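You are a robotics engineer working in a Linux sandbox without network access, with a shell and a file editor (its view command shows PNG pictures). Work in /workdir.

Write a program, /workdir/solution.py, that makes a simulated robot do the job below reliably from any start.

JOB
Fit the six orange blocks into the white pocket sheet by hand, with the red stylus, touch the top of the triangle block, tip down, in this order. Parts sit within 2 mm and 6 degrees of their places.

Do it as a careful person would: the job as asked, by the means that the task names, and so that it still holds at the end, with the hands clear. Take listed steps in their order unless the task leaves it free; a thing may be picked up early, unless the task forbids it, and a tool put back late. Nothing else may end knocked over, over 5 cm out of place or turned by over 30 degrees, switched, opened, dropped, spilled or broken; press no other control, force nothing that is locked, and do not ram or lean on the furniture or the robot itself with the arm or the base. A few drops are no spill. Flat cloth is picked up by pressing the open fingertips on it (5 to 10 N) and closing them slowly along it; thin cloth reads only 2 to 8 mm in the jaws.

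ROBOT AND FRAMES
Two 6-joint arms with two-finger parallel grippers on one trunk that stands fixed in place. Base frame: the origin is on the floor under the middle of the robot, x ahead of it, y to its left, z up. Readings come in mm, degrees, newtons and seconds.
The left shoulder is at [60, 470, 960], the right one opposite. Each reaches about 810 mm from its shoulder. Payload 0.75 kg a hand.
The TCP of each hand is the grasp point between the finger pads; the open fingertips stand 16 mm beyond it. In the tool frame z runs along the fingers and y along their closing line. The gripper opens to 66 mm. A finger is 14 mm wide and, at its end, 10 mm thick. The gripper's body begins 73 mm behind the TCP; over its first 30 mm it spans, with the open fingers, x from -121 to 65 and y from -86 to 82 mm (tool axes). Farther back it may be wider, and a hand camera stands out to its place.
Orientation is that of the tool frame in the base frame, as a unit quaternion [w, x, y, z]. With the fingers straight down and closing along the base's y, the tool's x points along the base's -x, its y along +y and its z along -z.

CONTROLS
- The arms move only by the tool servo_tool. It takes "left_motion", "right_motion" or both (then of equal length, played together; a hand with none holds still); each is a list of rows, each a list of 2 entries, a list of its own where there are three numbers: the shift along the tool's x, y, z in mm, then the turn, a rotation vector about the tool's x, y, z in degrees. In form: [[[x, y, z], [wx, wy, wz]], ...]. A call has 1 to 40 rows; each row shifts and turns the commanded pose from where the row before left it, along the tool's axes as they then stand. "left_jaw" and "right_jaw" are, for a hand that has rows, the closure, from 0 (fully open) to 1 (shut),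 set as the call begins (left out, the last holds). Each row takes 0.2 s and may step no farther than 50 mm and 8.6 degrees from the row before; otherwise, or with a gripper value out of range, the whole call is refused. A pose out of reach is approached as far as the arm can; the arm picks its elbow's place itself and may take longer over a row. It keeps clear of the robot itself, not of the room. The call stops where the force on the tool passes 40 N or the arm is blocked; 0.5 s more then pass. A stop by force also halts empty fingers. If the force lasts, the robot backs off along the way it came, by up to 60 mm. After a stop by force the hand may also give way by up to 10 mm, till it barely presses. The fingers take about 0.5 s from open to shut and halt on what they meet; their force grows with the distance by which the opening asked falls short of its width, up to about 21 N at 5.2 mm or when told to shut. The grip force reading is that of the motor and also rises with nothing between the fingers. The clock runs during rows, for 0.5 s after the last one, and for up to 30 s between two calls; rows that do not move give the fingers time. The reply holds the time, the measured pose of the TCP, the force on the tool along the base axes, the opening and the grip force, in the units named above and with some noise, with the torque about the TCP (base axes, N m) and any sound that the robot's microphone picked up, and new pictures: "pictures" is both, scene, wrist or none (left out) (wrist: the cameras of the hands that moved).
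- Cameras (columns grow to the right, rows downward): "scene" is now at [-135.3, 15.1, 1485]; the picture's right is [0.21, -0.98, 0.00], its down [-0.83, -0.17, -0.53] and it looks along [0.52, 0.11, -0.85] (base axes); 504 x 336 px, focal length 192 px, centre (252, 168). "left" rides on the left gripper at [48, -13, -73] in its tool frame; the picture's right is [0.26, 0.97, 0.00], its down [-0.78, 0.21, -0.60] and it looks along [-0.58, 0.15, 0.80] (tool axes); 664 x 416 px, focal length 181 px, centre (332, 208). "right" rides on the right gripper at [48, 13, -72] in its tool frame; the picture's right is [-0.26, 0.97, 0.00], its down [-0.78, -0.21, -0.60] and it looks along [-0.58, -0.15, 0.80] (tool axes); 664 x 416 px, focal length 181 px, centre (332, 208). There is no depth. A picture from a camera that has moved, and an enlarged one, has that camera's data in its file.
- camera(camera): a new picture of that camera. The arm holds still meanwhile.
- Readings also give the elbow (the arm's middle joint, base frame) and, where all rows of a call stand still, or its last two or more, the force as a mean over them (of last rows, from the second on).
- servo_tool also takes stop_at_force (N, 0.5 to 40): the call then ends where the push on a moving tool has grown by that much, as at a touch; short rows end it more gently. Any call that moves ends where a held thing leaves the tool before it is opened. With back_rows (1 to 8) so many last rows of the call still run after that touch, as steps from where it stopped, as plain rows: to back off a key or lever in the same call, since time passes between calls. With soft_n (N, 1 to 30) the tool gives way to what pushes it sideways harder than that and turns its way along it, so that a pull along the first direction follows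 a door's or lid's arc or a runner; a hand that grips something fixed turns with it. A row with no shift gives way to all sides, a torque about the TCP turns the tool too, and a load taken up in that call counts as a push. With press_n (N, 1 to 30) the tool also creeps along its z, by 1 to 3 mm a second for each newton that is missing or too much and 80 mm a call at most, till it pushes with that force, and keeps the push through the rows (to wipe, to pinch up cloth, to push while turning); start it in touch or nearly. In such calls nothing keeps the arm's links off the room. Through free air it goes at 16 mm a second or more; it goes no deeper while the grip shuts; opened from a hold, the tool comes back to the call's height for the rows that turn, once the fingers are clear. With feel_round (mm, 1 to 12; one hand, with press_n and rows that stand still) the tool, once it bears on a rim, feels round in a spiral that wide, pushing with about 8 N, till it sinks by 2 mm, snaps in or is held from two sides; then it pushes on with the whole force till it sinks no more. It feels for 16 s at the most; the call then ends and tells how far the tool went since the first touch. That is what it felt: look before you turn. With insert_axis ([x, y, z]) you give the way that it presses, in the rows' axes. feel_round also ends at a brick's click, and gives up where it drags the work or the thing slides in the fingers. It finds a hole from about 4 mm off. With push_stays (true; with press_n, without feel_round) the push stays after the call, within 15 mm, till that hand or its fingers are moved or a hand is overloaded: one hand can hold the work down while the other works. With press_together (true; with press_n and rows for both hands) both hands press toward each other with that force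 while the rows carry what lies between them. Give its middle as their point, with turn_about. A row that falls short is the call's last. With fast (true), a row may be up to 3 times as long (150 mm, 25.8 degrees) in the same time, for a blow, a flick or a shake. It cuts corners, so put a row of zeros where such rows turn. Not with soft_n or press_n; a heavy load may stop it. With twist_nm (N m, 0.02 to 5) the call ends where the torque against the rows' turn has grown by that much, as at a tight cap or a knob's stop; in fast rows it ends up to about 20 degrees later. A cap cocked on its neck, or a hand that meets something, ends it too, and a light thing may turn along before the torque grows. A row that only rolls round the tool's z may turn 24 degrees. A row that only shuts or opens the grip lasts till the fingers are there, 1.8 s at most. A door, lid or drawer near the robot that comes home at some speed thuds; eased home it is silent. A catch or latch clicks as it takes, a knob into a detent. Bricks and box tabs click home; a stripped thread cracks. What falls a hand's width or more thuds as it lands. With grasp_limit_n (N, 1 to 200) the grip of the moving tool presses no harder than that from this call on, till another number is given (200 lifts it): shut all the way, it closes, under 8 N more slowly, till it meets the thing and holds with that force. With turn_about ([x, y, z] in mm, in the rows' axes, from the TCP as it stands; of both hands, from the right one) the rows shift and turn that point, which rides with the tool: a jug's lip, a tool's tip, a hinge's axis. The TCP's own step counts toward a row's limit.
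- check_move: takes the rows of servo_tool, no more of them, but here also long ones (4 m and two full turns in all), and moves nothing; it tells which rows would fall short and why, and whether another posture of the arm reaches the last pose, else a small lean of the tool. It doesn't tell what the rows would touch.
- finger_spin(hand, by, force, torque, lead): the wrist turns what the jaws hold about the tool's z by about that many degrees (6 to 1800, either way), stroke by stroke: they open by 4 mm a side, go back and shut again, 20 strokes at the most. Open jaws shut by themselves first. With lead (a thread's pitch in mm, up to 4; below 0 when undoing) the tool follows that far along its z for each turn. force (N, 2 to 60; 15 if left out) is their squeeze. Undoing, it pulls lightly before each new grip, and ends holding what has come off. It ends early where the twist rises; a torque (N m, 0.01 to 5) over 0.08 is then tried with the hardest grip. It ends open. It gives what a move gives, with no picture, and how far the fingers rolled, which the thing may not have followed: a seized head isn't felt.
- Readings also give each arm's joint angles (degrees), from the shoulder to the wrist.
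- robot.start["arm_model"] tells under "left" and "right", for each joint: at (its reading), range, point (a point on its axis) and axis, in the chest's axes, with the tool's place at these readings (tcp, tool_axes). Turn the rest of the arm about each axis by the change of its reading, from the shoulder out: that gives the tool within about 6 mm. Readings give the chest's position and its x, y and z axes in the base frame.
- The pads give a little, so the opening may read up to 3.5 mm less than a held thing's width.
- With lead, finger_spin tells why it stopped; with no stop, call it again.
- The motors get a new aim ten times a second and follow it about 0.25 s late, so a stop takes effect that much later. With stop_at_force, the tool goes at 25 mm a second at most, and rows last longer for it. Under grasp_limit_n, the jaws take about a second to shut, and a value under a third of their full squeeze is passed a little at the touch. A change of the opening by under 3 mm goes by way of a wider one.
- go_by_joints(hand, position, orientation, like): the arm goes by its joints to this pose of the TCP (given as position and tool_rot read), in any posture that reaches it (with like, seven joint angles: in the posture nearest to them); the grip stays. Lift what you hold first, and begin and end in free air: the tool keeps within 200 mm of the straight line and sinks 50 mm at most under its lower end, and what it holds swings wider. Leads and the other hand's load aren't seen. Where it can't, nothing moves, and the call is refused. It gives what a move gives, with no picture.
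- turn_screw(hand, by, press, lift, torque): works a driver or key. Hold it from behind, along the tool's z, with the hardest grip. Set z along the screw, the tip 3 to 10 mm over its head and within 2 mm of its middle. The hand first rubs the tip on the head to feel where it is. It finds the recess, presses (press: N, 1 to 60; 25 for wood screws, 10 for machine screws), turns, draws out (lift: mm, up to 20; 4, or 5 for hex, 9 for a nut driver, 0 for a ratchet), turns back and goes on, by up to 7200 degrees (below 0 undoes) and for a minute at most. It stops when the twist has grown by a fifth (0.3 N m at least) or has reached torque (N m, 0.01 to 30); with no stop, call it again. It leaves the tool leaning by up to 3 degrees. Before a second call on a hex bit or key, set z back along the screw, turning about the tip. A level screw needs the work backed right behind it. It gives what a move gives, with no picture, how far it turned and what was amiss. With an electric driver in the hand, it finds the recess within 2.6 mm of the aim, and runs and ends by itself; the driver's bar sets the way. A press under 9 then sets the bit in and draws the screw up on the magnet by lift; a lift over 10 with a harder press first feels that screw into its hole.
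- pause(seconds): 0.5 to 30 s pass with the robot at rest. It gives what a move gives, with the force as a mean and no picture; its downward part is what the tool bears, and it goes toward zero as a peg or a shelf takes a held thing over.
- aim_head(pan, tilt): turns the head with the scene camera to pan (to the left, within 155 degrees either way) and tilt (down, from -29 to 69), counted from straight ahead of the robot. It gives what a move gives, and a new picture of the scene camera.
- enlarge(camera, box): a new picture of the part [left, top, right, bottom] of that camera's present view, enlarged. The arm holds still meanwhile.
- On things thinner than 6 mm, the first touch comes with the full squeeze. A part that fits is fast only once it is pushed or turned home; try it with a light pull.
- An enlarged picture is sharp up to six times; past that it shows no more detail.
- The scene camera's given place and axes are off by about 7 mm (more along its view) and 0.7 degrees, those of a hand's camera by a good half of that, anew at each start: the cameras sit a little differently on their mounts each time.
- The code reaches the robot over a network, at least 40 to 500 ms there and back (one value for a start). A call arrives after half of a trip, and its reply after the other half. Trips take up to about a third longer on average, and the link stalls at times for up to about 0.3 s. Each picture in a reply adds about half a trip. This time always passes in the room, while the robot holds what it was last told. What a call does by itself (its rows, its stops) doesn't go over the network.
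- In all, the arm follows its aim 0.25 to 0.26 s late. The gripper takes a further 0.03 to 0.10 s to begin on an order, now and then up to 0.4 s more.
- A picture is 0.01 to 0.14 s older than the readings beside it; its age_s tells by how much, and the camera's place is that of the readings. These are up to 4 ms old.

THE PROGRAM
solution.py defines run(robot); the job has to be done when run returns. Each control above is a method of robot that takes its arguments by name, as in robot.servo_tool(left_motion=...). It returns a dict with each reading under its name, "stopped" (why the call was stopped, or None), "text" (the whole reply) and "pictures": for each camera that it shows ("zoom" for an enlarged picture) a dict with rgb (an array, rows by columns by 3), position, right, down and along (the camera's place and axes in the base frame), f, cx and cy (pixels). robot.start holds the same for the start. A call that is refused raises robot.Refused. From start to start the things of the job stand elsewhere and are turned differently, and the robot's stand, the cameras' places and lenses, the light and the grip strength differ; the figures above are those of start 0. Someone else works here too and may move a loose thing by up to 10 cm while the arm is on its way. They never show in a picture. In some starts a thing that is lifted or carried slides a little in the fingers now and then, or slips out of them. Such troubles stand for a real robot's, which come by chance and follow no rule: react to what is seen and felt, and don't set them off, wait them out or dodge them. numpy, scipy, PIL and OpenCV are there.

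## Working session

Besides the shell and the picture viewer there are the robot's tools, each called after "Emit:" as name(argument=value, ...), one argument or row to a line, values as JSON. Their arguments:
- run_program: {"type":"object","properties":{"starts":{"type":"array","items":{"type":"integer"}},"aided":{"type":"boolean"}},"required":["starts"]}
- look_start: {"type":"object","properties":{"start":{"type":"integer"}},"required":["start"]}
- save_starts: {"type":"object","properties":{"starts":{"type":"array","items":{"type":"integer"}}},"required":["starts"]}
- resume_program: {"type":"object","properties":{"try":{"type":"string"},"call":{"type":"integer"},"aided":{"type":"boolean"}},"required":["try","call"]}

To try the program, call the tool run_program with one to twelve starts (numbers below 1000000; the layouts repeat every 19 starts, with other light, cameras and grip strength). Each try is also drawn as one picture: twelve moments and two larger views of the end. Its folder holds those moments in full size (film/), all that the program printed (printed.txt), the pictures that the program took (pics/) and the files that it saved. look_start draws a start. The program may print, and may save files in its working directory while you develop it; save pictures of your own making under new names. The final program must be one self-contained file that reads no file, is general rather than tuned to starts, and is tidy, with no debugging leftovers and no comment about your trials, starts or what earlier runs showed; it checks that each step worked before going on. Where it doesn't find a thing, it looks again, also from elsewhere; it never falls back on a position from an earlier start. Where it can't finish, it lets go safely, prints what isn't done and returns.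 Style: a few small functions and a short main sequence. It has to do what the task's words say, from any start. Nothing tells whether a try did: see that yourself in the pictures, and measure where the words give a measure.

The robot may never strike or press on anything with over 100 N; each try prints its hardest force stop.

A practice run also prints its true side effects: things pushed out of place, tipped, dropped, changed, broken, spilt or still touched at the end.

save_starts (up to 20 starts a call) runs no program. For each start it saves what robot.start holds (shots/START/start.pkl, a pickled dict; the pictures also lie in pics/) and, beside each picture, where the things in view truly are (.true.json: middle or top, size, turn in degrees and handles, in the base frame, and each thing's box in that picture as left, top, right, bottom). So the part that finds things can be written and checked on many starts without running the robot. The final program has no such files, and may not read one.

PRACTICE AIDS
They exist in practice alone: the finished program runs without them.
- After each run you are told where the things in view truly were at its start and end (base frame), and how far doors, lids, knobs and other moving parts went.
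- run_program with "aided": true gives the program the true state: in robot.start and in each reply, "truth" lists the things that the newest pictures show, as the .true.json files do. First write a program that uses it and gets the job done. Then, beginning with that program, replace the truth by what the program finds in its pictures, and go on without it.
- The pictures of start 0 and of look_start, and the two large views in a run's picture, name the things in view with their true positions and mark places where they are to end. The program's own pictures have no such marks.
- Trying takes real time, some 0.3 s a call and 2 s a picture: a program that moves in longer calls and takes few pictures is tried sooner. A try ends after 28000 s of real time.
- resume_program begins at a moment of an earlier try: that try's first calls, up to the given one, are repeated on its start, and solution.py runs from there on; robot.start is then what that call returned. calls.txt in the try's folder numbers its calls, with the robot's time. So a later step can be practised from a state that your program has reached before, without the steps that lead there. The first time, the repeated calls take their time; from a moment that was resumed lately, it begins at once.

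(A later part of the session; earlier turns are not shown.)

```bash
cd /workdir && cat dev/p1_geometry.py dev/p2_vision.py
```

```text
"""Fit six blocks into the pocket sheet, then touch the triangle block with the stylus.

Lengths are in mm and angles in radians. A pose is a 4 x 4 matrix. Things are found by
fitting their outlines to the pictures; the sheet also serves to calibrate each arm.
"""
import itertools
from collections import namedtuple

import cv2
import numpy as np
from numpy.linalg import inv, norm
from scipy.ndimage import gaussian_filter1d, map_coordinates
from scipy.spatial.transform import Rotation

DEG = np.pi / 180


class Trouble(Exception):
    """A step did not work."""


# ---------------------------------------------------------------- geometry

def frame(shift=(0, 0, 0), turn=(0, 0, 0)):
    pose = np.eye(4)
    pose[:3, :3] = cv2.Rodrigues(np.array(turn, float))[0]
    pose[:3, 3] = shift
    return pose


def flat(x, y, z, yaw=0.0):
    return frame((x, y, z), (0, 0, yaw))


def step(six):
    return frame(six[:3], six[3:])


def twist(pose):
    return np.r_[pose[:3, 3], Rotation.from_matrix(pose[:3, :3]).as_rotvec()]


def carry(pose, points):
    return np.asarray(points, float) @ pose[:3, :3].T + pose[:3, 3]


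def raised(pose, height):
    return flat(0, 0, height) @ pose


def heading(pose):
    return np.arctan2(pose[1, 0], pose[0, 0])


def lean(pose):
    return np.arccos(min(1.0, pose[2, 2]))


def levelled(pose):
    return flat(*pose[:3, 3], heading(pose))


def spread(x, y, z, roll, pitch, yaw):
    """Covariance of a pose, from its deviations in mm and degrees."""
    return np.diag(np.square([x, y, z, roll * DEG, pitch * DEG, yaw * DEG]))


def arc(radius, count, first=0.0, last=None):
    angles = np.linspace(first, last or first + 2 * np.pi, count, endpoint=bool(last))
    return radius * np.c_[np.cos(angles), np.sin(angles)]


def rectangle(width, depth):
    return np.array([[-1, -1], [1, -1], [1, 1], [-1, 1]]) * [width / 2, depth / 2]


def at_height(outline, z):
    return np.c_[outline, np.full(len(outline), float(z))]


def normals(outline):
    sides = np.roll(outline, -1, 0) - outline
    return sides[:, ::-1] * [1, -1] / norm(sides, axis=1)[:, None]


def grown(outline, by):
    after = normals(outline)
    before = np.roll(after, 1, 0)
    return outline + by * (after + before) / (1 + (after * before).sum(1))[:, None]


def outside(outline, points):
    """How far points lie outside a convex outline (below 0 inside)."""
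    out = normals(outline)
    return (points[:, :2] @ out.T - (outline * out).sum(1)).max(1)


def along(starts, ends, pitch):
    """Evenly spaced points on segments, with the segments' directions."""
    lengths = norm(ends - starts, axis=1)
    counts = np.round(lengths / pitch).astype(int)
    index = np.repeat(np.arange(len(counts)), counts)
    share = (np.arange(len(index)) - (np.cumsum(counts) - counts)[index] + 0.5) / counts[index]
    sides = (ends - starts)[index]
    return starts[index] + share[:, None] * sides, sides / lengths[index, None]


def around(ring, pitch):
    return along(ring, np.roll(ring, -1, 0), pitch)


# ---------------------------------------------------------------- the things

# A block: its outline, its pocket in the sheet, its symmetry, and the lines (in degrees) to
# grip it along: those that meet a flat side, and the less firm ones from corner to corner.
Shape = namedtuple("Shape", "outline pocket folds firm_grips corner_grips")
SHAPES = {
    "square": Shape(rectangle(34, 34), flat(-70, -36, 0, -33 * DEG), 4, (0, 90), ()),
    "diamond": Shape(arc(1, 4) * [25, 15.5], flat(-70, 36, 0, 52 * DEG), 2, (58.2, 121.8), (0,)),
    "trapezoid": Shape(np.array([[-22, -12.5], [22, -12.5], [12, 12.5], [-12, 12.5]]),
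                       flat(0, -36, 0, 28 * DEG), 1, (21.8, 90, 158.2), ()),
    "semicircle": Shape(arc(22, 17, 0, np.pi) - [0, 9.5], flat(70, 36, 0, -38 * DEG), 1, (90,), (11, 169)),
    "pentagon": Shape(arc(21, 5, np.pi / 2), flat(70, -36, 0, 92 * DEG), 5, (18, 54, 90, 126, 162), ()),
    "triangle": Shape(arc(23.5, 3, np.pi / 2), flat(0, 36, 0, 24 * DEG), 3, (30, 90, 150), ()),
}
BLOCK_HEIGHT, BEVEL = 18.0, 0.6
SHEET, SHEET_WHITE, SHEET_HEIGHT = rectangle(220, 210), rectangle(211.8, 201.8), 12.0
MARKERS = [rectangle(25.8, 25.8) + corner for corner in rectangle(176, 168)]
POCKET_DEPTH, POCKET_PLAY, CHAMFER = 6.0, 0.5, 1.05
TRAY, TRAY_FLOOR, TRAY_RIM = rectangle(200, 150), 4.0, 9.0
STYLUS_RADIUS, STYLUS_LENGTH = 6.5, 100.0
STAND_RADIUS, STAND_FLOOR, STAND_HEIGHT = 24.0, 8.0, 45.0
USUAL_TABLE_HEIGHT = 750.0
FINGER_TIP = np.array([3.5, 0.0, 16.0])


def block_corners(name, sunk=0.0):
    """Corners of the part of a block that stands above the given height."""
    outline = SHAPES[name].outline
    inner = grown(outline, -BEVEL)
    return np.vstack([at_height(inner, sunk), at_height(outline, sunk + BEVEL),
                      at_height(outline, BLOCK_HEIGHT - BEVEL), at_height(inner, BLOCK_HEIGHT)])


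def finger_corners(gap, side):
    """Corners of a wedge-shaped finger, in the tool frame."""
    corners = [(-1.5, 0, 16), (8.5, 0, 16), (-1.5, 2.2, 16), (8.5, 2.2, 16), (-22, 5, -39), (30, 5, -39),
               (-22, 27, -39), (20, 27, -39), (-16, 5, -69), (20, 5, -69), (-16, 30, -69), (16, 30, -69)]
    return np.add(corners, [0, gap / 2, 0]) * [1, side, 1]


# ---------------------------------------------------------------- vision
# A model maps a thing's pose in the camera to points on its edges and the edges' directions.
# Edges run counter-clockwise round what is darker (or, for coloured things, round the colour).

def solid(corners, pitch=2.0):
    def model(seen):
        points = carry(seen, corners)
        hull = cv2.convexHull(np.float32(points[:, :2] / points[:, 2:] * 1000),
                              clockwise=True, returnPoints=False).ravel()
        return around(corners[hull], pitch)
    return model


def sheet_model(seen, pitch=2.5):
    """The markers, the frame, and the near rims of the pockets, which hide their walls."""
    eye = inv(seen)[:3, 3]
    parts = [around(at_height(outline, 0), pitch) for outline in MARKERS + [SHEET_WHITE[::-1]]]
    for shape in SHAPES.values():
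        wall = carry(shape.pocket, at_height(grown(shape.outline, POCKET_PLAY), 0))
        points, ways = around(wall, 1.6 * pitch)
        out = np.cross(ways, [0, 0, 1])
        slope = ((eye - points) * out).sum(1) / eye[2]
        points = points + CHAMFER * np.where(slope[:, None] > 1, out, [0, 0, -1])
        parts.append((points[slope > 0], ways[slope > 0]))
    return tuple(np.vstack(part) for part in zip(*parts))


def sheet_sketch(seen):
    """All dark outlines of the sheet, for a rough search."""
    pockets = [carry(shape.pocket, at_height(shape.outline, 0)) for shape in SHAPES.values()]
    parts = [around(ring, 3) for ring in pockets + [at_height(m, 0) for m in MARKERS]]
    parts.append(around(at_height(SHEET_WHITE[::-1], 0), 8))
    return tuple(np.vstack(part) for part in zip(*parts))


def tray_model(seen):
    return solid(np.vstack([at_height(TRAY, 0), at_height(TRAY, TRAY_RIM)]), 5)(seen)


def fingers_model(gap):
    """The outlines of the two fingertips, in a frame between the tips."""
    starts = np.array([[-15.8, 3, -30], [-5, 0, 0], [5, 2.2, 0]]) + [0, gap / 2, 0]
    ends = np.array([[-5, 0, 0], [5, 0, 0], [10, 13, -25]]) + [0, gap / 2, 0]
    mirror = [1, -1, 1]
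    edges = along(np.vstack([ends, starts * mirror]), np.vstack([starts, ends * mirror]), 1.2)
    return lambda seen: edges


class View:
    """A picture, as three maps: lightness, and the absence of orange and of red."""

    def __init__(self, picture):
        rgb = picture["rgb"].astype(np.float32)
        grey = rgb.mean(2)
        pale = (np.ptp(rgb, axis=2) < 0.3 * grey) & (grey > 60) & (rgb.max(2) < 250)
        white = np.median(rgb[pale], 0) if pale.sum() > 500 else np.ones(3, np.float32)
        red, green, blue = np.moveaxis(rgb * white.mean() / white, 2, 0)
        self.light = 130 * np.log(grey + 60)
        self.orange = -np.minimum(red - blue, 3 * np.minimum(green - blue, red - green)).clip(0)
        self.red = -(red - green - 2 * (green - blue).clip(0)).clip(0)
        self.hidden = np.zeros(grey.shape, np.uint8)
        self.size = np.array(grey.shape[::-1])
        self.lens = np.array([[picture["f"], 0, picture["cx"] - 0.5],
                              [0, picture["f"], picture["cy"] - 0.5], [0, 0, 1]])
        axes = np.c_[picture["right"], picture["down"], picture["along"]]
        self.pose = frame(picture["position"], Rotation.from_matrix(axes).as_rotvec())

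    def pixels(self, seen, points):
        rays = carry(seen, points) @ self.lens.T
        return rays[:, :2] / np.maximum(rays[:, 2:], 1.0)

    def on_plane(self, pixels, height):
        rays = np.c_[pixels, np.ones(len(pixels))] @ inv(self.lens).T @ self.pose[:3, :3].T
        eye = self.pose[:3, 3]
        return eye + rays * (height - eye[2]) / np.minimum(rays[:, 2:], -1e-3)

    def cover(self, seen, corners, margin):
        """A mask of the pixels that a convex solid covers."""
        mask = np.zeros_like(self.hidden)
        hull = cv2.convexHull(np.int32(self.pixels(seen, corners).clip(-9000, 9000)))
        cv2.fillConvexPoly(mask, hull, 1)
        cv2.polylines(mask, [hull], True, 1, int(2 * margin + 1))
        return mask

    def shows(self, pixels, hidden, border=3):
        inside = ((pixels > border) & (pixels < self.size - 1 - border)).all(1)
        column, row = np.round(pixels).clip(0, self.size - 1).astype(int).T
        return inside & (hidden[row, column] == 0)


def scan(view, image, model, guesses, span, cell):
    """Slide each guess about in its own plane; give (contrast, pose) of each, the best first."""
    results = []
    for seen in guesses:
        points, ways = model(seen)
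        eye = inv(seen)[:3, 3]
        out = np.cross(points - eye, ways)
        out *= 1.3 * cell / norm(out, axis=1)[:, None]
        probes = np.vstack([points + out, points - out])
        probes = (eye + (probes - eye) * eye[2] / (eye[2] - probes[:, 2:]))[:, :2] / cell
        low = np.floor(probes.min(0))
        column, row = np.round(probes - low).astype(int).T
        kernel = np.zeros((row.max() + 1, column.max() + 1), np.float32)
        np.add.at(kernel, (row, column), np.repeat([1, -1], len(points)) / len(points))
        cells = int(span / cell)
        grid = np.array([[cell, 0, (low[0] - cells) * cell], [0, cell, (low[1] - cells) * cell], [0, 0, 1]])
        plan = cv2.warpPerspective(image, view.lens @ seen[:3, [0, 1, 3]] @ grid,
                                   (kernel.shape[1] + 2 * cells, kernel.shape[0] + 2 * cells),
                                   flags=cv2.INTER_LINEAR | cv2.WARP_INVERSE_MAP)
        _, score, _, best = cv2.minMaxLoc(cv2.matchTemplate(plan, kernel, cv2.TM_CCORR))
        results.append((score, seen @ flat(*(np.array(best) - cells) * cell, 0)))
    return sorted(results, key=lambda result: -result[0])


def relief(view, width):
    """Lightness relative to the surroundings, between -1 and 1, and 0 where hidden."""
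    clear = np.float32(view.hidden == 0)
    near = cv2.GaussianBlur(view.light * clear, (0, 0), width)
    near /= cv2.GaussianBlur(clear, (0, 0), width) + 1e-3
    return np.tanh((view.light - near) / 25) * clear


def nearest_edges(image, pixels, across, reach):
    """Offset and strength of the steepest rise of the image along each line."""
    offsets = np.arange(-reach - 2, reach + 2.01, 0.5)
    lines = pixels[:, None] + offsets[:, None] * across[:, None]
    values = map_coordinates(image, [lines[..., 1], lines[..., 0]], order=1, mode="nearest")
    rise = 2 * gaussian_filter1d(values, 1.8, axis=1, order=1, mode="nearest")
    peak = rise[:, 4:-4].argmax(1) + 4
    before, top, after = (rise[np.arange(len(peak)), peak + k] for k in (-1, 0, 1))
    offset = offsets[peak] + 0.25 * (before - after) / np.minimum(before - 2 * top + after, -1e-6)
    return offset, np.where((top >= before) & (top >= after), top, 0)


# A fit: the pose in the camera, its covariance, and the share and number of edge points met.
Fit = namedtuple("Fit", "seen cov share count")


def fit(view, image, model, expected, cov, start=None, reach=5.0, hidden=None):
    """Move a pose, expected with the given covariance, till the model meets the image's edges."""
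    hidden = view.hidden if hidden is None else hidden
    seen = expected if start is None else start
    prior = inv(cov)
    for radius in np.geomspace(max(reach, 2.0), 2.0, 5):
        points, ways = model(seen)
        pixels = view.pixels(seen, points)
        keep = view.shows(pixels, hidden)
        if keep.sum() < 8:
            return Fit(expected, cov, 0.0, 0)
        points, pixels = points[keep], pixels[keep]
        across = (view.pixels(seen, points + 0.01 * ways[keep]) - pixels)[:, ::-1] * [-1, 1]
        across /= norm(across, axis=1)[:, None] + 1e-12
        offset, strength = nearest_edges(image, pixels, across, radius)
        goal, found = (pixels * across).sum(1) + offset, strength > 6
        for _ in range(3):
            miss = (view.pixels(seen, points) * across).sum(1) - goal
            x, y, z = carry(seen, points).T
            pull = np.c_[across, -(across[:, 0] * x + across[:, 1] * y) / z] @ seen[:3, :3]
            pull *= view.lens[0, 0] / z[:, None]
            slopes = np.c_[pull, np.cross(points, pull)]
            weighted = slopes.T * found / (1 + (3 * miss / radius) ** 2) ** 2
            information = weighted @ slopes + prior
            change = weighted @ miss + prior @ twist(inv(expected) @ seen)
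            seen = seen @ step(-np.linalg.solve(information, change))
    met = found & (abs(miss) < 0.9)
    return Fit(seen, inv(information), met.mean(), met.sum())
```

```bash
cd /workdir && cat dev/p3_arm.py dev/p4_survey.py
```

```text
# ---------------------------------------------------------------- the arms
# Joints: shoulder turn, upper arm's lean, elbow's bend, forearm roll, wrist bend, wrist roll.

UPPER_ARM, FOREARM, HAND = 305.9, 300.0, 199.7
LOWEST_JOINTS = np.array([-120, -60, 17, -120, 10, -165]) * DEG
HIGHEST_JOINTS = np.array([120, 80, 160, 120, 104, 165]) * DEG
FULL_GAP = 66.0


def about_y(angle):
    return frame(turn=(0, angle, 0))


def tool_pose(joints):
    """The tool's pose from the shoulder."""
    turn, upper, elbow, roll, bend, spin = joints
    return (flat(0, 0, 0, turn) @ about_y(upper) @ frame((0, 0, UPPER_ARM), (0, elbow, 0))
            @ flat(0, 0, FOREARM, roll) @ about_y(bend) @ flat(0, 0, HAND, spin))


def joints_for(poses):
    """The joints for poses from the shoulder; out of reach, the nearest with a bent elbow."""
    x, y, z = (poses[..., :3, 3] - HAND * poses[..., :3, 2]).T
    cosine = (x * x + y * y + z * z - UPPER_ARM ** 2 - FOREARM ** 2) / (2 * UPPER_ARM * FOREARM)
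    turn, elbow = np.arctan2(y, x), np.arccos(np.clip(cosine, -1, np.cos(12 * DEG)))
    upper = (np.arctan2(np.hypot(x, y), z)
             - np.arctan2(FOREARM * np.sin(elbow), UPPER_ARM + FOREARM * np.cos(elbow)))
    forearm = Rotation.from_euler("ZY", np.transpose([turn, upper + elbow]))
    rest = (forearm.inv().as_matrix() @ poses[..., :3, :3]).T
    return np.transpose([turn, upper, elbow, np.arctan2(rest[2, 1], rest[2, 0]),
                         np.arccos(rest[2, 2].clip(-1, 1)), np.arctan2(rest[1, 2], -rest[0, 2])])


def between(first, last, share):
    """Joints on the straight way between two postures; the wrist roll keeps inside its range."""
    start, end = tool_pose(first), tool_pose(last)
    axis = start[:3, 2] + share * (end[:3, 2] - start[:3, 2])
    pose = frame(start[:3, 3] + share * (end[:3, 3] - start[:3, 3]))
    pose[:3, 2] = axis / norm(axis)
    return np.r_[joints_for(pose)[:5], first[5] + share * (last[5] - first[5])]


def route(first, last, pace):
    """Joints for the rows between two postures, each row at most so many mm and 6 degrees."""
    poses = [tool_pose(between(first, last, share)) for share in np.linspace(0, 1, 11)]
    steps = np.array([twist(inv(a) @ b) for a, b in zip(poses, poses[1:])])
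    count = 10 * max(norm(steps[:, :3], axis=1).max() / pace, norm(steps[:, 3:], axis=1).max() / (6 * DEG))
    return [between(first, last, share) for share in np.linspace(0, 1, int(count) + 2)[1:]]


def lead(joints, sense):
    """How far the motors must aim beyond these joints, turning in the given senses (-1 to 1)."""
    reach = UPPER_ARM * np.sin(joints[1]) + FOREARM * np.sin(joints[1] + joints[2])
    sag = np.array([0, 0.33 - 0.0034 * reach, -0.42, 0, 0, 0])
    friction = np.array([0.25, 0.0017 * reach, 0.5, 0.17, 0.17, 0.27])
    return (sag + friction * sense) * DEG


def rows_between(first, last):
    """Rows of servo_tool from one aim to another, split where one would be too long."""
    six = twist(inv(tool_pose(first)) @ tool_pose(last))
    if norm(six[:3]) < 45 and norm(six[3:]) < 8 * DEG:
        return [[six[:3].tolist(), (six[3:] / DEG).tolist()]]
    return rows_between(first, (first + last) / 2) + rows_between((first + last) / 2, last)


def pointing(tilt):
    """A tool that points down, tilted toward +x; its camera is on the -x side."""
    return about_y(np.pi - tilt)


class Arm:
    """An arm with its camera. Its readings are off, so their errors are tracked by a Kalman
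    filter: six joint offsets, the shoulder's shift, and six for the camera's mount."""

    def __init__(self, robot, side):
        self.robot, self.side = robot, side
        start = robot.start
        self.shoulder = np.add(start["chest position"], start["arm_model"][side]["point"][1])
        self.errors = np.zeros(15)
        self.cov = np.diag(np.r_[np.array([2, 1.5, 1.5, 4, 3, 4]) * DEG, [12] * 3, [4] * 3, [0.4 * DEG] * 3] ** 2)
        self.note(start)
        self.mount = inv(frame(self.shoulder) @ tool_pose(self.joints)) @ View(start["pictures"][side]).pose
        self.hold(None)
        self.anchor()

    def note(self, reply):
        turn = Rotation.from_quat(np.roll(reply[self.side + "_tool_rot"], -1)).as_rotvec()
        self.joints = joints_for(frame(reply[self.side + "_position"] - self.shoulder, turn))
        self.gap, self.angles = reply[self.side + "_finger_gap"], list(reply[self.side + "_joint angles"])

    def tool(self, joints=None, errors=None):
        joints = self.joints if joints is None else joints
        errors = self.errors if errors is None else errors
        return frame(self.shoulder + errors[6:9]) @ tool_pose(joints + errors[:6])

    def eye(self, errors=None):
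        """The camera's pose in the tool frame."""
        return self.mount @ step((self.errors if errors is None else errors)[9:])

    def hold(self, pose, corners=None):
        """Note the pose in the tool frame of what the fingers hold, or that they hold nothing."""
        self.in_view = None if pose is None else inv(self.eye()) @ pose
        self.load = np.zeros((0, 3)) if pose is None else carry(pose, corners)

    def held(self):
        return self.eye() @ self.in_view

    def posture(self, poses):
        return joints_for(frame(-self.shoulder - self.errors[6:9]) @ poses) - self.errors[:6]

    def reaches(self, poses):
        joints = self.posture(poses)
        return ((joints > LOWEST_JOINTS) & (joints < HIGHEST_JOINTS)).all(-1)

    def anchor(self):
        """Make the commanded pose known: the rows that follow only say how it changes."""
        pose = frame(self.shoulder) @ tool_pose(self.joints + lead(self.joints, 0))
        self.wanted, self.aim = self.joints, self.joints + lead(self.joints, 0)
        self.sense, self.bias = np.zeros(6), np.zeros(6)
        self.note(self.robot.go_by_joints(
            hand=self.side, position=pose[:3, 3].tolist(), like=self.angles,
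            orientation=np.roll(Rotation.from_matrix(pose[:3, :3]).as_quat(), 1).tolist()))

    def follow(self, way, **options):
        """Lead the joints through a series of postures, making up for their sag and friction."""
        rows, before = [], self.joints
        for joints in way:
            self.sense = (self.sense + (joints - self.wanted) / (0.02 * DEG)).clip(-1, 1)
            aim = joints + lead(joints, self.sense) + self.bias
            rows += rows_between(self.aim, aim)
            self.wanted, self.aim = joints, aim
        for first in range(0, len(rows), 40):
            reply = self.robot.servo_tool(**{self.side + "_motion": rows[first:first + 40]}, **options)
            self.note(reply)
            if reply["stopped"]:
                self.wanted = self.aim = self.joints
                raise Trouble(f"the {self.side} arm was stopped: {reply['stopped']}")
        travel = min(1.0, abs(self.joints - before).max() / (20 * DEG))
        self.bias *= 1 - travel
        self.cov[:9, :9] += (0.05 + travel) * np.diag(np.r_[[0.15 * DEG] * 6, [0.4] * 3] ** 2)

    def move(self, goal, pace=30.0):
        """Go straight to a pose, by so many mm a row."""
        self.follow(route(self.wanted, self.posture(goal), pace))

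    def approach(self, goal):
        """Come down to a pose with each joint turning as it will on the way further down.
        Friction then holds the joints back alike each time, so the rest can be learnt."""
        above, there = self.posture(raised(goal, 5)), self.posture(goal)
        back = above - 0.4 * DEG * np.where(there < above - 0.02 * DEG, -1, 1)
        self.follow([*route(self.wanted, (back + above) / 2, 20), back, above, *route(above, there, 2.5), there, there])
        self.bias = (self.bias + 0.7 * (there - self.joints)).clip(-1.5 * DEG, 1.5 * DEG)

    def miss(self, goal):
        """How far the fingertips are from their place: sideways (with the turn), and in height."""
        tips = FINGER_TIP + at_height(rectangle(30, 30), 0)
        off = carry(self.tool(), tips) - carry(goal, tips)
        return norm(off[:, :2], axis=1).max(), abs(off[:, 2].mean())

    def settle(self, goal, within, tries=5):
        for _ in range(tries):
            self.approach(goal)
            sideways, height = self.miss(goal)
            log("   settle %.2f %.2f" % (sideways, height), (self.posture(goal) - self.joints) / DEG)  #D
            if sideways < within and height < within + 0.5:
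                break

    def sink(self, goal):
        """Go slowly to a pose just below, and come to rest."""
        there = self.posture(goal)
        self.follow([*route(self.wanted, there, 3.5), there, there])

    def grip(self, gap):
        self.sense[:3] *= 0.4
        self.follow([self.wanted] * 4, **{self.side + "_jaw": float(np.clip(1 - gap / FULL_GAP, 0, 1))})

    def look(self, points=None):
        """A picture from the hand, enlarged round the given points, with the fingers masked."""
        if points is None:
            picture = self.robot.camera(camera=self.side)["pictures"][self.side]
        else:
            picture = enlarged(self.robot, self.side, self.tool() @ self.eye(), points)
        view = View(picture)
        self.joints = joints_for(frame(-self.shoulder) @ view.pose @ inv(self.mount))
        view.pose = self.tool() @ self.eye()
        for side in (-1, 1):
            view.hidden |= view.cover(inv(self.eye()), finger_corners(self.gap, side), view.lens[0, 0] / 60)
        return view

    def calibrate(self, view, model, seen_with, start, reach, enough):
        """Fit a thing whose pose in the camera depends on the errors, and learn them from it."""
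        expected = seen_with(self.errors)
        slopes = np.transpose([twist(inv(expected) @ seen_with(self.errors + 1e-4 * unit)) * 1e4
                               for unit in np.eye(15)])
        cov = slopes @ self.cov @ slopes.T + spread(0.02, 0.02, 0.02, 0.01, 0.01, 0.01)
        result = fit(view, view.light, model, expected, cov, start, reach)
        before = self.tool()  #D
        if result.share >= enough:
            gain = self.cov @ slopes.T @ inv(cov)
            self.errors += gain @ twist(inv(expected) @ result.seen)
            self.cov -= gain @ (cov - result.cov) @ gain.T
            view.pose = self.tool() @ self.eye()
        log("  calib %s share %.2f n %d" % (self.side, result.share, result.count), self.tool()[:3, 3] - before[:3, 3], twist(self.tool() @ inv(before))[3:] / DEG)  #D
        draw(view, model, result.seen, "cal")  #D
        return result.share >= enough


def enlarged(robot, camera, pose, points):
    """A picture enlarged round the given points, for a camera with this pose."""
    whole = robot.start["pictures"][camera]
    size = np.array(whole["rgb"].shape[1::-1])
    seen = carry(inv(pose), points)
    pixels = seen[:, :2] / np.maximum(seen[:, 2:], 5) * whole["f"] + [whole["cx"], whole["cy"]]
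    low, high = pixels.min(0).clip(0, size), pixels.max(0).clip(0, size)
    half = size / 2 * np.clip(((high - low) / size).max(), 1 / 6, 1)
    centre = np.clip((low + high) / 2, half, size - half)
    box = np.round(np.r_[centre - half, centre + half]).astype(int).tolist()
    return robot.enlarge(camera=camera, box=box)["pictures"]["zoom"]


def ball(centre, radius):
    return centre + radius * np.vstack([np.eye(3), -np.eye(3)])


# ---------------------------------------------------------------- the room

def presence(image):
    """A colour map flattened to 0 (without the colour) and -1 (with it)."""
    return (image / 50 + 0.4).clip(-1, 0)


def blobs(view, image, height):
    """Middles and radii of the coloured patches, on a plane at the given height."""
    count, labels = cv2.connectedComponents(np.uint8(image < -35))
    for label in range(1, count):
        pixels = np.argwhere(labels == label)[:, ::-1]
        if len(pixels) >= 6:
            points = view.on_plane(pixels, height)
            middle = (points.min(0) + points.max(0)) / 2
            yield middle, norm(points - middle, axis=1).max()


def match_block(view, name, guesses, span, cov):
    """The best fit of a block's outline near the guessed poses, with its pose in the room."""
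    model = solid(block_corners(name))
    seen = [inv(view.pose) @ guess for guess in guesses]
    pixel = norm(seen[0][:3, 3]) / view.lens[0, 0]
    rough = scan(view, presence(view.orange), model, seen, span, 1.2)[:3]
    fits = [fit(view, view.orange, model, pose, cov, reach=3 / pixel) for _, pose in rough]
    best = max(fits, key=lambda result: result.share)
    return best.share, view.pose @ best.seen


class Room:
    """Where things are, as the head camera sees them."""

    def __init__(self, robot, arms):
        self.robot, self.arms = robot, arms
        self.sheet = self.tray = self.stand = self.case = None
        self.mount = np.eye(4)
        self.loose, self.seated = {}, set()
        self.aim(0, 55)

    def aim(self, pan, tilt):
        """Turn the head. The camera's error is kept, since it lies in the mount."""
        self.robot.aim_head(pan=pan, tilt=tilt)

    def look(self, points=None):
        if points is None:
            view = View(self.robot.camera(camera="scene")["pictures"]["scene"])
            self.eye = view.pose
        else:
            view = View(enlarged(self.robot, "scene", self.eye @ self.mount, points))
        view.pose = view.pose @ self.mount
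        return view

    @property
    def table(self):
        return self.sheet[2, 3] - SHEET_HEIGHT

    def support(self, point):
        """The height of what a block would stand on at this point."""
        for pose, outline, height in ((self.sheet, SHEET, SHEET_HEIGHT), (self.tray, TRAY, TRAY_FLOOR)):
            if pose is not None and outside(outline, carry(inv(pose), [point]))[0] < 0:
                return self.table + height
        return self.table

    def pocket(self, name):
        """The pose of a block that sits in its pocket."""
        return raised(self.sheet @ SHAPES[name].pocket, -POCKET_DEPTH)

    def blocks(self):
        return {**self.loose, **{name: self.pocket(name) for name in self.seated}}

    def within_reach(self, point):
        return point[0] > 100 and min(norm((point - arm.shoulder)[:2]) for arm in self.arms) < 760

    def sheet_near(self, guess, margin):
        view = self.look(carry(guess, at_height(grown(SHEET, margin), 0)))
        seen = inv(view.pose) @ guess
        guesses = [seen @ flat(0, 0, 0, yaw * DEG) for yaw in range(-4, 5, 2)]
        start = scan(view, relief(view, 12), sheet_sketch, guesses, 20, 1.5)[0][1]
        return view, fit(view, view.light, sheet_model, start, spread(30, 30, 30, 3, 3, 5), reach=6)

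    def sheet_guesses(self, whole):
        if self.sheet is not None:
            yield self.sheet
        height = USUAL_TABLE_HEIGHT + SHEET_HEIGHT if self.sheet is None else self.sheet[2, 3]
        guesses = [inv(whole.pose) @ flat(420, 0, height, yaw * DEG) for yaw in range(0, 360, 6)]
        for _, seen in scan(whole, relief(whole, 4), sheet_sketch, guesses, 450, 3.5)[:4]:
            yield whole.pose @ seen

    def find_sheet(self, whole):
        """Find the sheet; the first time, its being level corrects the camera's axes."""
        for guess in self.sheet_guesses(whole):
            view, result = self.sheet_near(guess, 25)
            log("sheet share %.2f" % result.share)  #D
            if result.share > 0.6:
                break
        else:
            raise Trouble("the pocket sheet is not in view")
        if self.sheet is None:
            error = np.cross((view.pose @ result.seen)[:3, 2], [0, 0, 1])
            self.mount = frame(turn=view.pose[:3, :3].T @ error)
            view.pose, whole.pose = view.pose @ self.mount, whole.pose @ self.mount
            self.case = self.sheet = levelled(view.pose @ result.seen)
        found = view.pose @ result.seen
        if norm(carry(found, at_height(SHEET, 0))[:, :2] - carry(self.sheet, at_height(SHEET, 0))[:, :2], axis=1).max() > 4:
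            self.sheet = flat(*found[:2, 3], self.sheet[2, 3], heading(found))
        view.pose = self.sheet @ inv(result.seen)
        return view

    def find_tray(self, whole):
        guesses = [inv(whole.pose) @ flat(420, 0, self.table, yaw * DEG) for yaw in range(0, 180, 4)]
        contrast, seen = scan(whole, relief(whole, 4), tray_model, guesses, 400, 3.5)[0]
        result = fit(whole, whole.light, tray_model, seen, spread(5, 5, 0.01, 0.01, 0.01, 3), reach=2)
        self.tray = whole.pose @ result.seen if contrast > 0.95 else None

    def sits(self, view, name):
        """Whether this block is seen to sit flat in its pocket."""
        model = solid(block_corners(name, POCKET_DEPTH))
        expected = inv(view.pose) @ self.pocket(name)
        result = fit(view, view.orange, model, expected, spread(0.6, 0.6, 2, 4, 4, 2), reach=5)
        top = block_corners(name)[-len(SHAPES[name].outline):]
        off = abs(carry(inv(expected) @ result.seen, top) - top).max(0)
        if result.share > 0.3: log("  sits? %s share %.2f" % (name, result.share), off)  #D
        return result.share > 0.7 and off.max() < 2.0

    def close_views(self, spots):
        """Pair each spot with an enlarged picture that shows it."""
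        views = []
        for middle, radius in spots:
            points = ball(middle, radius + 12)
            shown = [v for v in views if v.shows(v.pixels(inv(v.pose), points), v.hidden).all()]
            if not shown:
                near = [ball(m, r + 15) for m, r in spots if norm(m - middle) < 150]
                views.append(self.look(np.vstack(near)))
            yield (shown or views[-1:])[0], middle, radius

    def find_blocks(self, whole):
        wanted = [name for name in SHAPES if name not in self.seated]
        spots = [(middle, radius) for middle, radius in blobs(whole, whole.orange, self.table + 12)
                 if self.within_reach(middle) and 8 < radius < 110 and not
                 any(norm(middle - self.pocket(name)[:3, 3]) + radius < 50 for name in self.seated)]
        matches = []
        for (view, middle, radius), name in itertools.product(self.close_views(spots), wanted):
            guesses = [flat(*middle[:2], self.support(middle), yaw * DEG)
                       for yaw in range(0, 360 // SHAPES[name].folds, 8)]
            matches.append((*match_block(view, name, guesses, max(8, radius - 15),
                                         spread(5, 5, 1.5, 3, 3, 10)), name))
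        self.loose = {}
        for share, pose, name in sorted(matches, key=lambda match: -match[0]):
            apart = all(norm((pose - other)[:2, 3]) > 18 for other in self.blocks().values())
            if share > 0.55 and name not in self.loose and apart:
                self.loose[name] = levelled(pose)
                log("  %s %.2f" % (name, share), pose[:3, 3], "yaw %.1f lean %.1f" % (heading(pose) / DEG, lean(pose) / DEG), "next", max([m[0] for m in matches if m[2] != name and norm((m[1] - pose)[:2, 3]) < 18], default=0).__round__(2))  #D

    def find_stylus(self, whole):
        middle_height = self.table + (STAND_HEIGHT + STAND_FLOOR + STYLUS_LENGTH) / 2
        spots = [(middle, max(radius, 45)) for middle, radius in blobs(whole, whole.red, middle_height)
                 if self.within_reach(middle) and radius > 12]
        matches = [match_stylus(view, flat(*middle[:2], self.table + STAND_FLOOR), radius)
                   for view, middle, radius in self.close_views(spots)]
        share, pose = max(matches, key=lambda match: match[0], default=(0, None))
        self.stand = levelled(pose) if share > 0.6 else None
        log("  stylus", [round(m[0], 2) for m in matches], None if pose is None else pose[:3, 3])  #D

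    def survey(self):
        whole = self.look()
        sheet_view = self.find_sheet(whole)
        self.seated = {name for name in SHAPES if self.sits(sheet_view, name)}
        self.find_tray(whole)
        self.find_blocks(whole)
        self.find_stylus(whole)
        log("survey: sheet", self.sheet[:3, 3], heading(self.sheet) / DEG, "seated", sorted(self.seated), "loose", sorted(self.loose))  #D


def stylus_corners(first):
    """Corners of the red part of the stylus, from the given distance above its tip."""
    ring = arc(STYLUS_RADIUS, 24)
    return np.vstack([at_height(ring, first), at_height(ring, STYLUS_LENGTH - 1),
                      at_height(grown(ring, -1), STYLUS_LENGTH)])


def match_stylus(view, guess, span):
    """The best fit of the standing stylus near a guessed pose, with its pose in the room."""
    model = solid(stylus_corners(STAND_HEIGHT - STAND_FLOOR))
    seen = scan(view, presence(view.red), model, [inv(view.pose) @ guess], span, 1.2)[0][1]
    pixel = norm(seen[:3, 3]) / view.lens[0, 0]
    result = fit(view, view.red, model, seen, spread(5, 5, 1, 1, 1, 0.01), reach=3 / pixel)
    draw(view, model, result.seen, "sty")  #D
    return result.share, view.pose @ result.seen
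```

```bash
cd /workdir && cat dev/p5_plan.py
```

```text
# ---------------------------------------------------------------- planning

def lattice(xs, ys, zs, pitch=14):
    axes = [np.linspace(a, b, int(np.ceil((b - a) / pitch)) + 1) for a, b in (xs, ys, zs)]
    return np.stack(np.meshgrid(*axes), -1).reshape(-1, 3)


# The gripper's rail, camera, bracket and wrist, as points in the tool frame.
BODY = np.vstack([lattice((-40, 45), (-88, 88), (-100, -73)), lattice((37, 65), (-27, 27), (-86, -60)),
                  lattice((-121, -51), (-26, 26), (-115, -73)), lattice((-35, 35), (-35, 35), (-200, -115), 24)])
# The case behind the sheet and the gear beside it, in the sheet's frame: outline and height.
KEEP_OUT = [(rectangle(700, 500) + [-20, 407], 95), (rectangle(700, 400) + [-20, 420], 125),
            (rectangle(400, 400) + [520, 370], 40)]
MARGINS = (0.5, 2, 3.5, 5, 8, 16)
GRIP_HEIGHT = POCKET_DEPTH + 2.5
# Tilt and roll of the hand in degrees, and how much higher than usual it grips.
EASY_LEANS = [(tilt, 0, 0) for tilt in range(-8, 33, 8)]
BOLD_LEANS = list(itertools.product(range(-16, 49, 8), (0, -12, 12), (0, 2.5)))

# A grasp: the tool's pose in the thing's frame, the thing's width in the jaws, and a cost.
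Grasp = namedtuple("Grasp", "arm pose width cost")
# A transfer: take the thing with this grasp and opening, and bring it to this pose.
Transfer = namedtuple("Transfer", "cost name grasp opening target")


def finger_points(gap):
    backs = np.array([0, 4, 8, 13, 19, 26, 34, 44, 55, 70, 85])
    return np.array([(x, side * (gap / 2 + y), 16 - back) for back in backs for side in (-1, 1)
                     for x in np.linspace(-3.5 - 0.36 * min(back, 55), 10.5 + 0.42 * min(back, 55), 4)
                     for y in (0, 4 + 0.43 * min(back, 55))])


def obstacles(room, without):
    """Everything to keep clear of: its pose, its outline and its height above the table."""
    things = [(room.sheet, SHEET, SHEET_HEIGHT)] + [(room.case, *part) for part in KEEP_OUT]
    if room.tray is not None:
        things.append((room.tray, TRAY, TRAY_RIM))
    if room.stand is not None:
        things += [(room.stand, arc(STAND_RADIUS + 1, 12), STAND_FLOOR), (room.stand, arc(13, 12), STAND_HEIGHT)]
        if without != "stylus":
            things.append((room.stand, arc(STYLUS_RADIUS + 3, 12), STAND_FLOOR + STYLUS_LENGTH))
    return things + [(pose, SHAPES[name].outline, pose[2, 3] + BLOCK_HEIGHT - room.table)
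                     for name, pose in room.blocks().items() if name != without]


class Ground:
    """Height maps of the obstacles, one for each margin by which they are widened."""

    def __init__(self, room, without=None):
        self.origin = np.array([0, -700, room.table])
        self.maps = {margin: np.zeros((1400, 1000), np.uint8) for margin in MARGINS}
        for pose, outline, height in sorted(obstacles(room, without), key=lambda thing: thing[2]):
            for margin, heights in self.maps.items():
                corners = carry(pose, at_height(grown(outline, margin), 0)) - self.origin
                cv2.fillConvexPoly(heights, np.int32(corners[:, :2].round()), round(height))

    def headroom(self, poses, points, margin):
        """For each pose, the least height of these points above what is under them."""
        x, y, z = np.moveaxis(poses[:, :3, :3] @ points.T + (poses[:, :3, 3] - self.origin)[..., None], 1, 0)
        return (z - self.maps[margin][np.int32(y + 0.5).clip(0, 1399), np.int32(x + 0.5).clip(0, 999)]).min(1)

    def costs(self, grasp, poses, spare, lift=25):
        """How awkward a grasp is on a thing at these poses; infinite out of reach or in a clash."""
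        tools, arm = np.reshape(poses, (-1, 4, 4)) @ grasp.pose, grasp.arm
        costs = np.full(len(tools), np.inf)
        fine = arm.reaches(tools) & arm.reaches(raised(tools, lift))
        if fine.any():
            tools, fingers = tools[fine], finger_points(grasp.width + spare)
            clashes = np.array([self.headroom(tools, fingers, margin) < 0.7 for margin in MARGINS[:4]])
            _, _, elbow, _, bend, spin = arm.posture(tools).T / DEG
            awkward = ((35 - elbow).clip(0) / 8) ** 2 + ((28 - bend).clip(0) / 8) ** 2 + abs(spin) / 200
            blocked = clashes[0] | (self.headroom(tools, BODY, 8) < 8)
            costs[fine] = np.where(blocked, np.inf, grasp.cost + awkward + 1.5 * clashes.sum(0))
        return costs


def block_grasps(name, arms, leans):
    """Grasps along each grip line, with the hand tilted about that line and rolled across it."""
    shape, grasps = SHAPES[name], []
    lines = [(angle, 0) for angle in shape.firm_grips] + [(angle, 6) for angle in shape.corner_grips]
    for (angle, cost), flip in itertools.product(lines, (-90, 90)):
        turn = flat(0, 0, 0, (angle + flip) * DEG)
        x, y, _ = carry(inv(turn), at_height(shape.outline, 0)).T
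        contacts = x[y > y.max() - 0.1], x[y < y.min() + 0.1]
        middle = (max(map(min, contacts)) + min(map(max, contacts))) / 2
        for arm, (tilt, roll, higher) in itertools.product(arms, leans):
            height = GRIP_HEIGHT + higher + 7 * abs(np.sin(tilt * DEG))
            tips = frame((middle, (y.max() + y.min()) / 2, height), (roll * DEG, 0, 0))
            pose = turn @ tips @ pointing(tilt * DEG) @ frame(-FINGER_TIP)
            grasps.append(Grasp(arm, pose, np.ptp(y), cost + higher + (tilt / 16) ** 2 + abs(roll) / 2))
    return grasps


def taking(ground, grasp, pose):
    """The cost of taking a thing with this grasp, and the opening to do it with."""
    return min((ground.costs(grasp, pose, spare)[0] + extra, grasp.width + spare)
               for spare, extra in ((14, 0), (7, 2)))


def turned(pose, count):
    return np.array([pose @ flat(0, 0, 0, 2 * np.pi * k / count) for k in range(count)])


def free_spots(room, ground, name):
    """Poses on the tray and on the sheet's margins where a block can wait."""
    spots = [room.sheet @ flat(x, y, 0) for x in (-35, 35) for y in (-78, 78)]
    if room.tray is not None:
        spots += [room.tray @ frame(point) for point in lattice((-64, 64), (-39, 39), (TRAY_FLOOR,) * 2, 40)]
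    spots = np.vstack([turned(spot, 18) for spot in spots])
    return spots[ground.headroom(spots, around(at_height(SHAPES[name].outline, 0), 4)[0], 8) > -7]


def cheapest(options):
    return min((option for option in options if option and option.cost < np.inf),
               key=lambda option: option.cost, default=None)


def transfers(room, name, leans, relayed):
    """Ways to bring a block to its pocket, or to a spot from where a second grasp can do that."""
    ground, grasps = Ground(room, name), block_grasps(name, room.arms, leans)
    targets = turned(room.pocket(name), SHAPES[name].folds)
    remaining = 0
    if relayed:
        spots = free_spots(room, ground, name)
        finals = [(ground.costs(grasp, targets, 10).min(), grasp) for grasp in grasps]
        limit = min(cost for cost, _ in finals) + 4
        targets, remaining = spots, np.min([cost + ground.costs(grasp, spots, 14) for cost, grasp in finals
                                            if cost <= limit], axis=0) + 4
    for grasp in grasps:
        cost, opening = taking(ground, grasp, room.loose[name])
        if cost < np.inf and len(targets):
            costs = cost + ground.costs(grasp, targets, 10) + remaining
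            costs += norm((targets - room.pocket(name))[:, :2, 3], axis=1) / 500
            yield Transfer(costs.min(), name, grasp, opening, targets[costs.argmin()])


def plan_blocks(room):
    """The easiest next transfer; relays and bold grasps are weighed only while nothing is easy."""
    best = None
    for leans, relayed, enough in ((EASY_LEANS, False, 6), (EASY_LEANS, True, 16),
                                   (BOLD_LEANS, False, 16), (BOLD_LEANS, True, np.inf)):
        best = cheapest([option for name in room.loose for option in transfers(room, name, leans, relayed)] + [best])
        if best and best.cost < enough:
            break
    return best


def plan_stylus(room):
    """The easiest way to take the stylus from its stand to the triangle, upright if in reach."""
    ground, options = Ground(room, "stylus"), []
    stands, tops = turned(room.stand, 60), turned(raised(room.pocket("triangle"), BLOCK_HEIGHT), 60)
    for arm, tilt, height, slant in itertools.product(room.arms, range(24, 73, 4), (72, 84), (0, 15)):
        pose = frame((0, 0, height)) @ pointing(tilt * DEG) @ frame((-FINGER_TIP[0], 0, -8))
        grasp = Grasp(arm, pose, 2 * STYLUS_RADIUS, ((tilt - 36) / 16) ** 2 + height / 100 + slant / 2)
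        targets = tops @ about_y(-slant * DEG)
        takes, touches = ground.costs(grasp, stands, 24, 50), ground.costs(grasp, targets, 0)
        spin = inv(room.stand) @ stands[takes.argmin()]
        options.append(Transfer(takes.min() + touches.min(), "stylus", grasp._replace(pose=spin @ pose),
                                grasp.width + 24, targets[touches.argmin()] @ inv(spin)))
    return cheapest(options)
```

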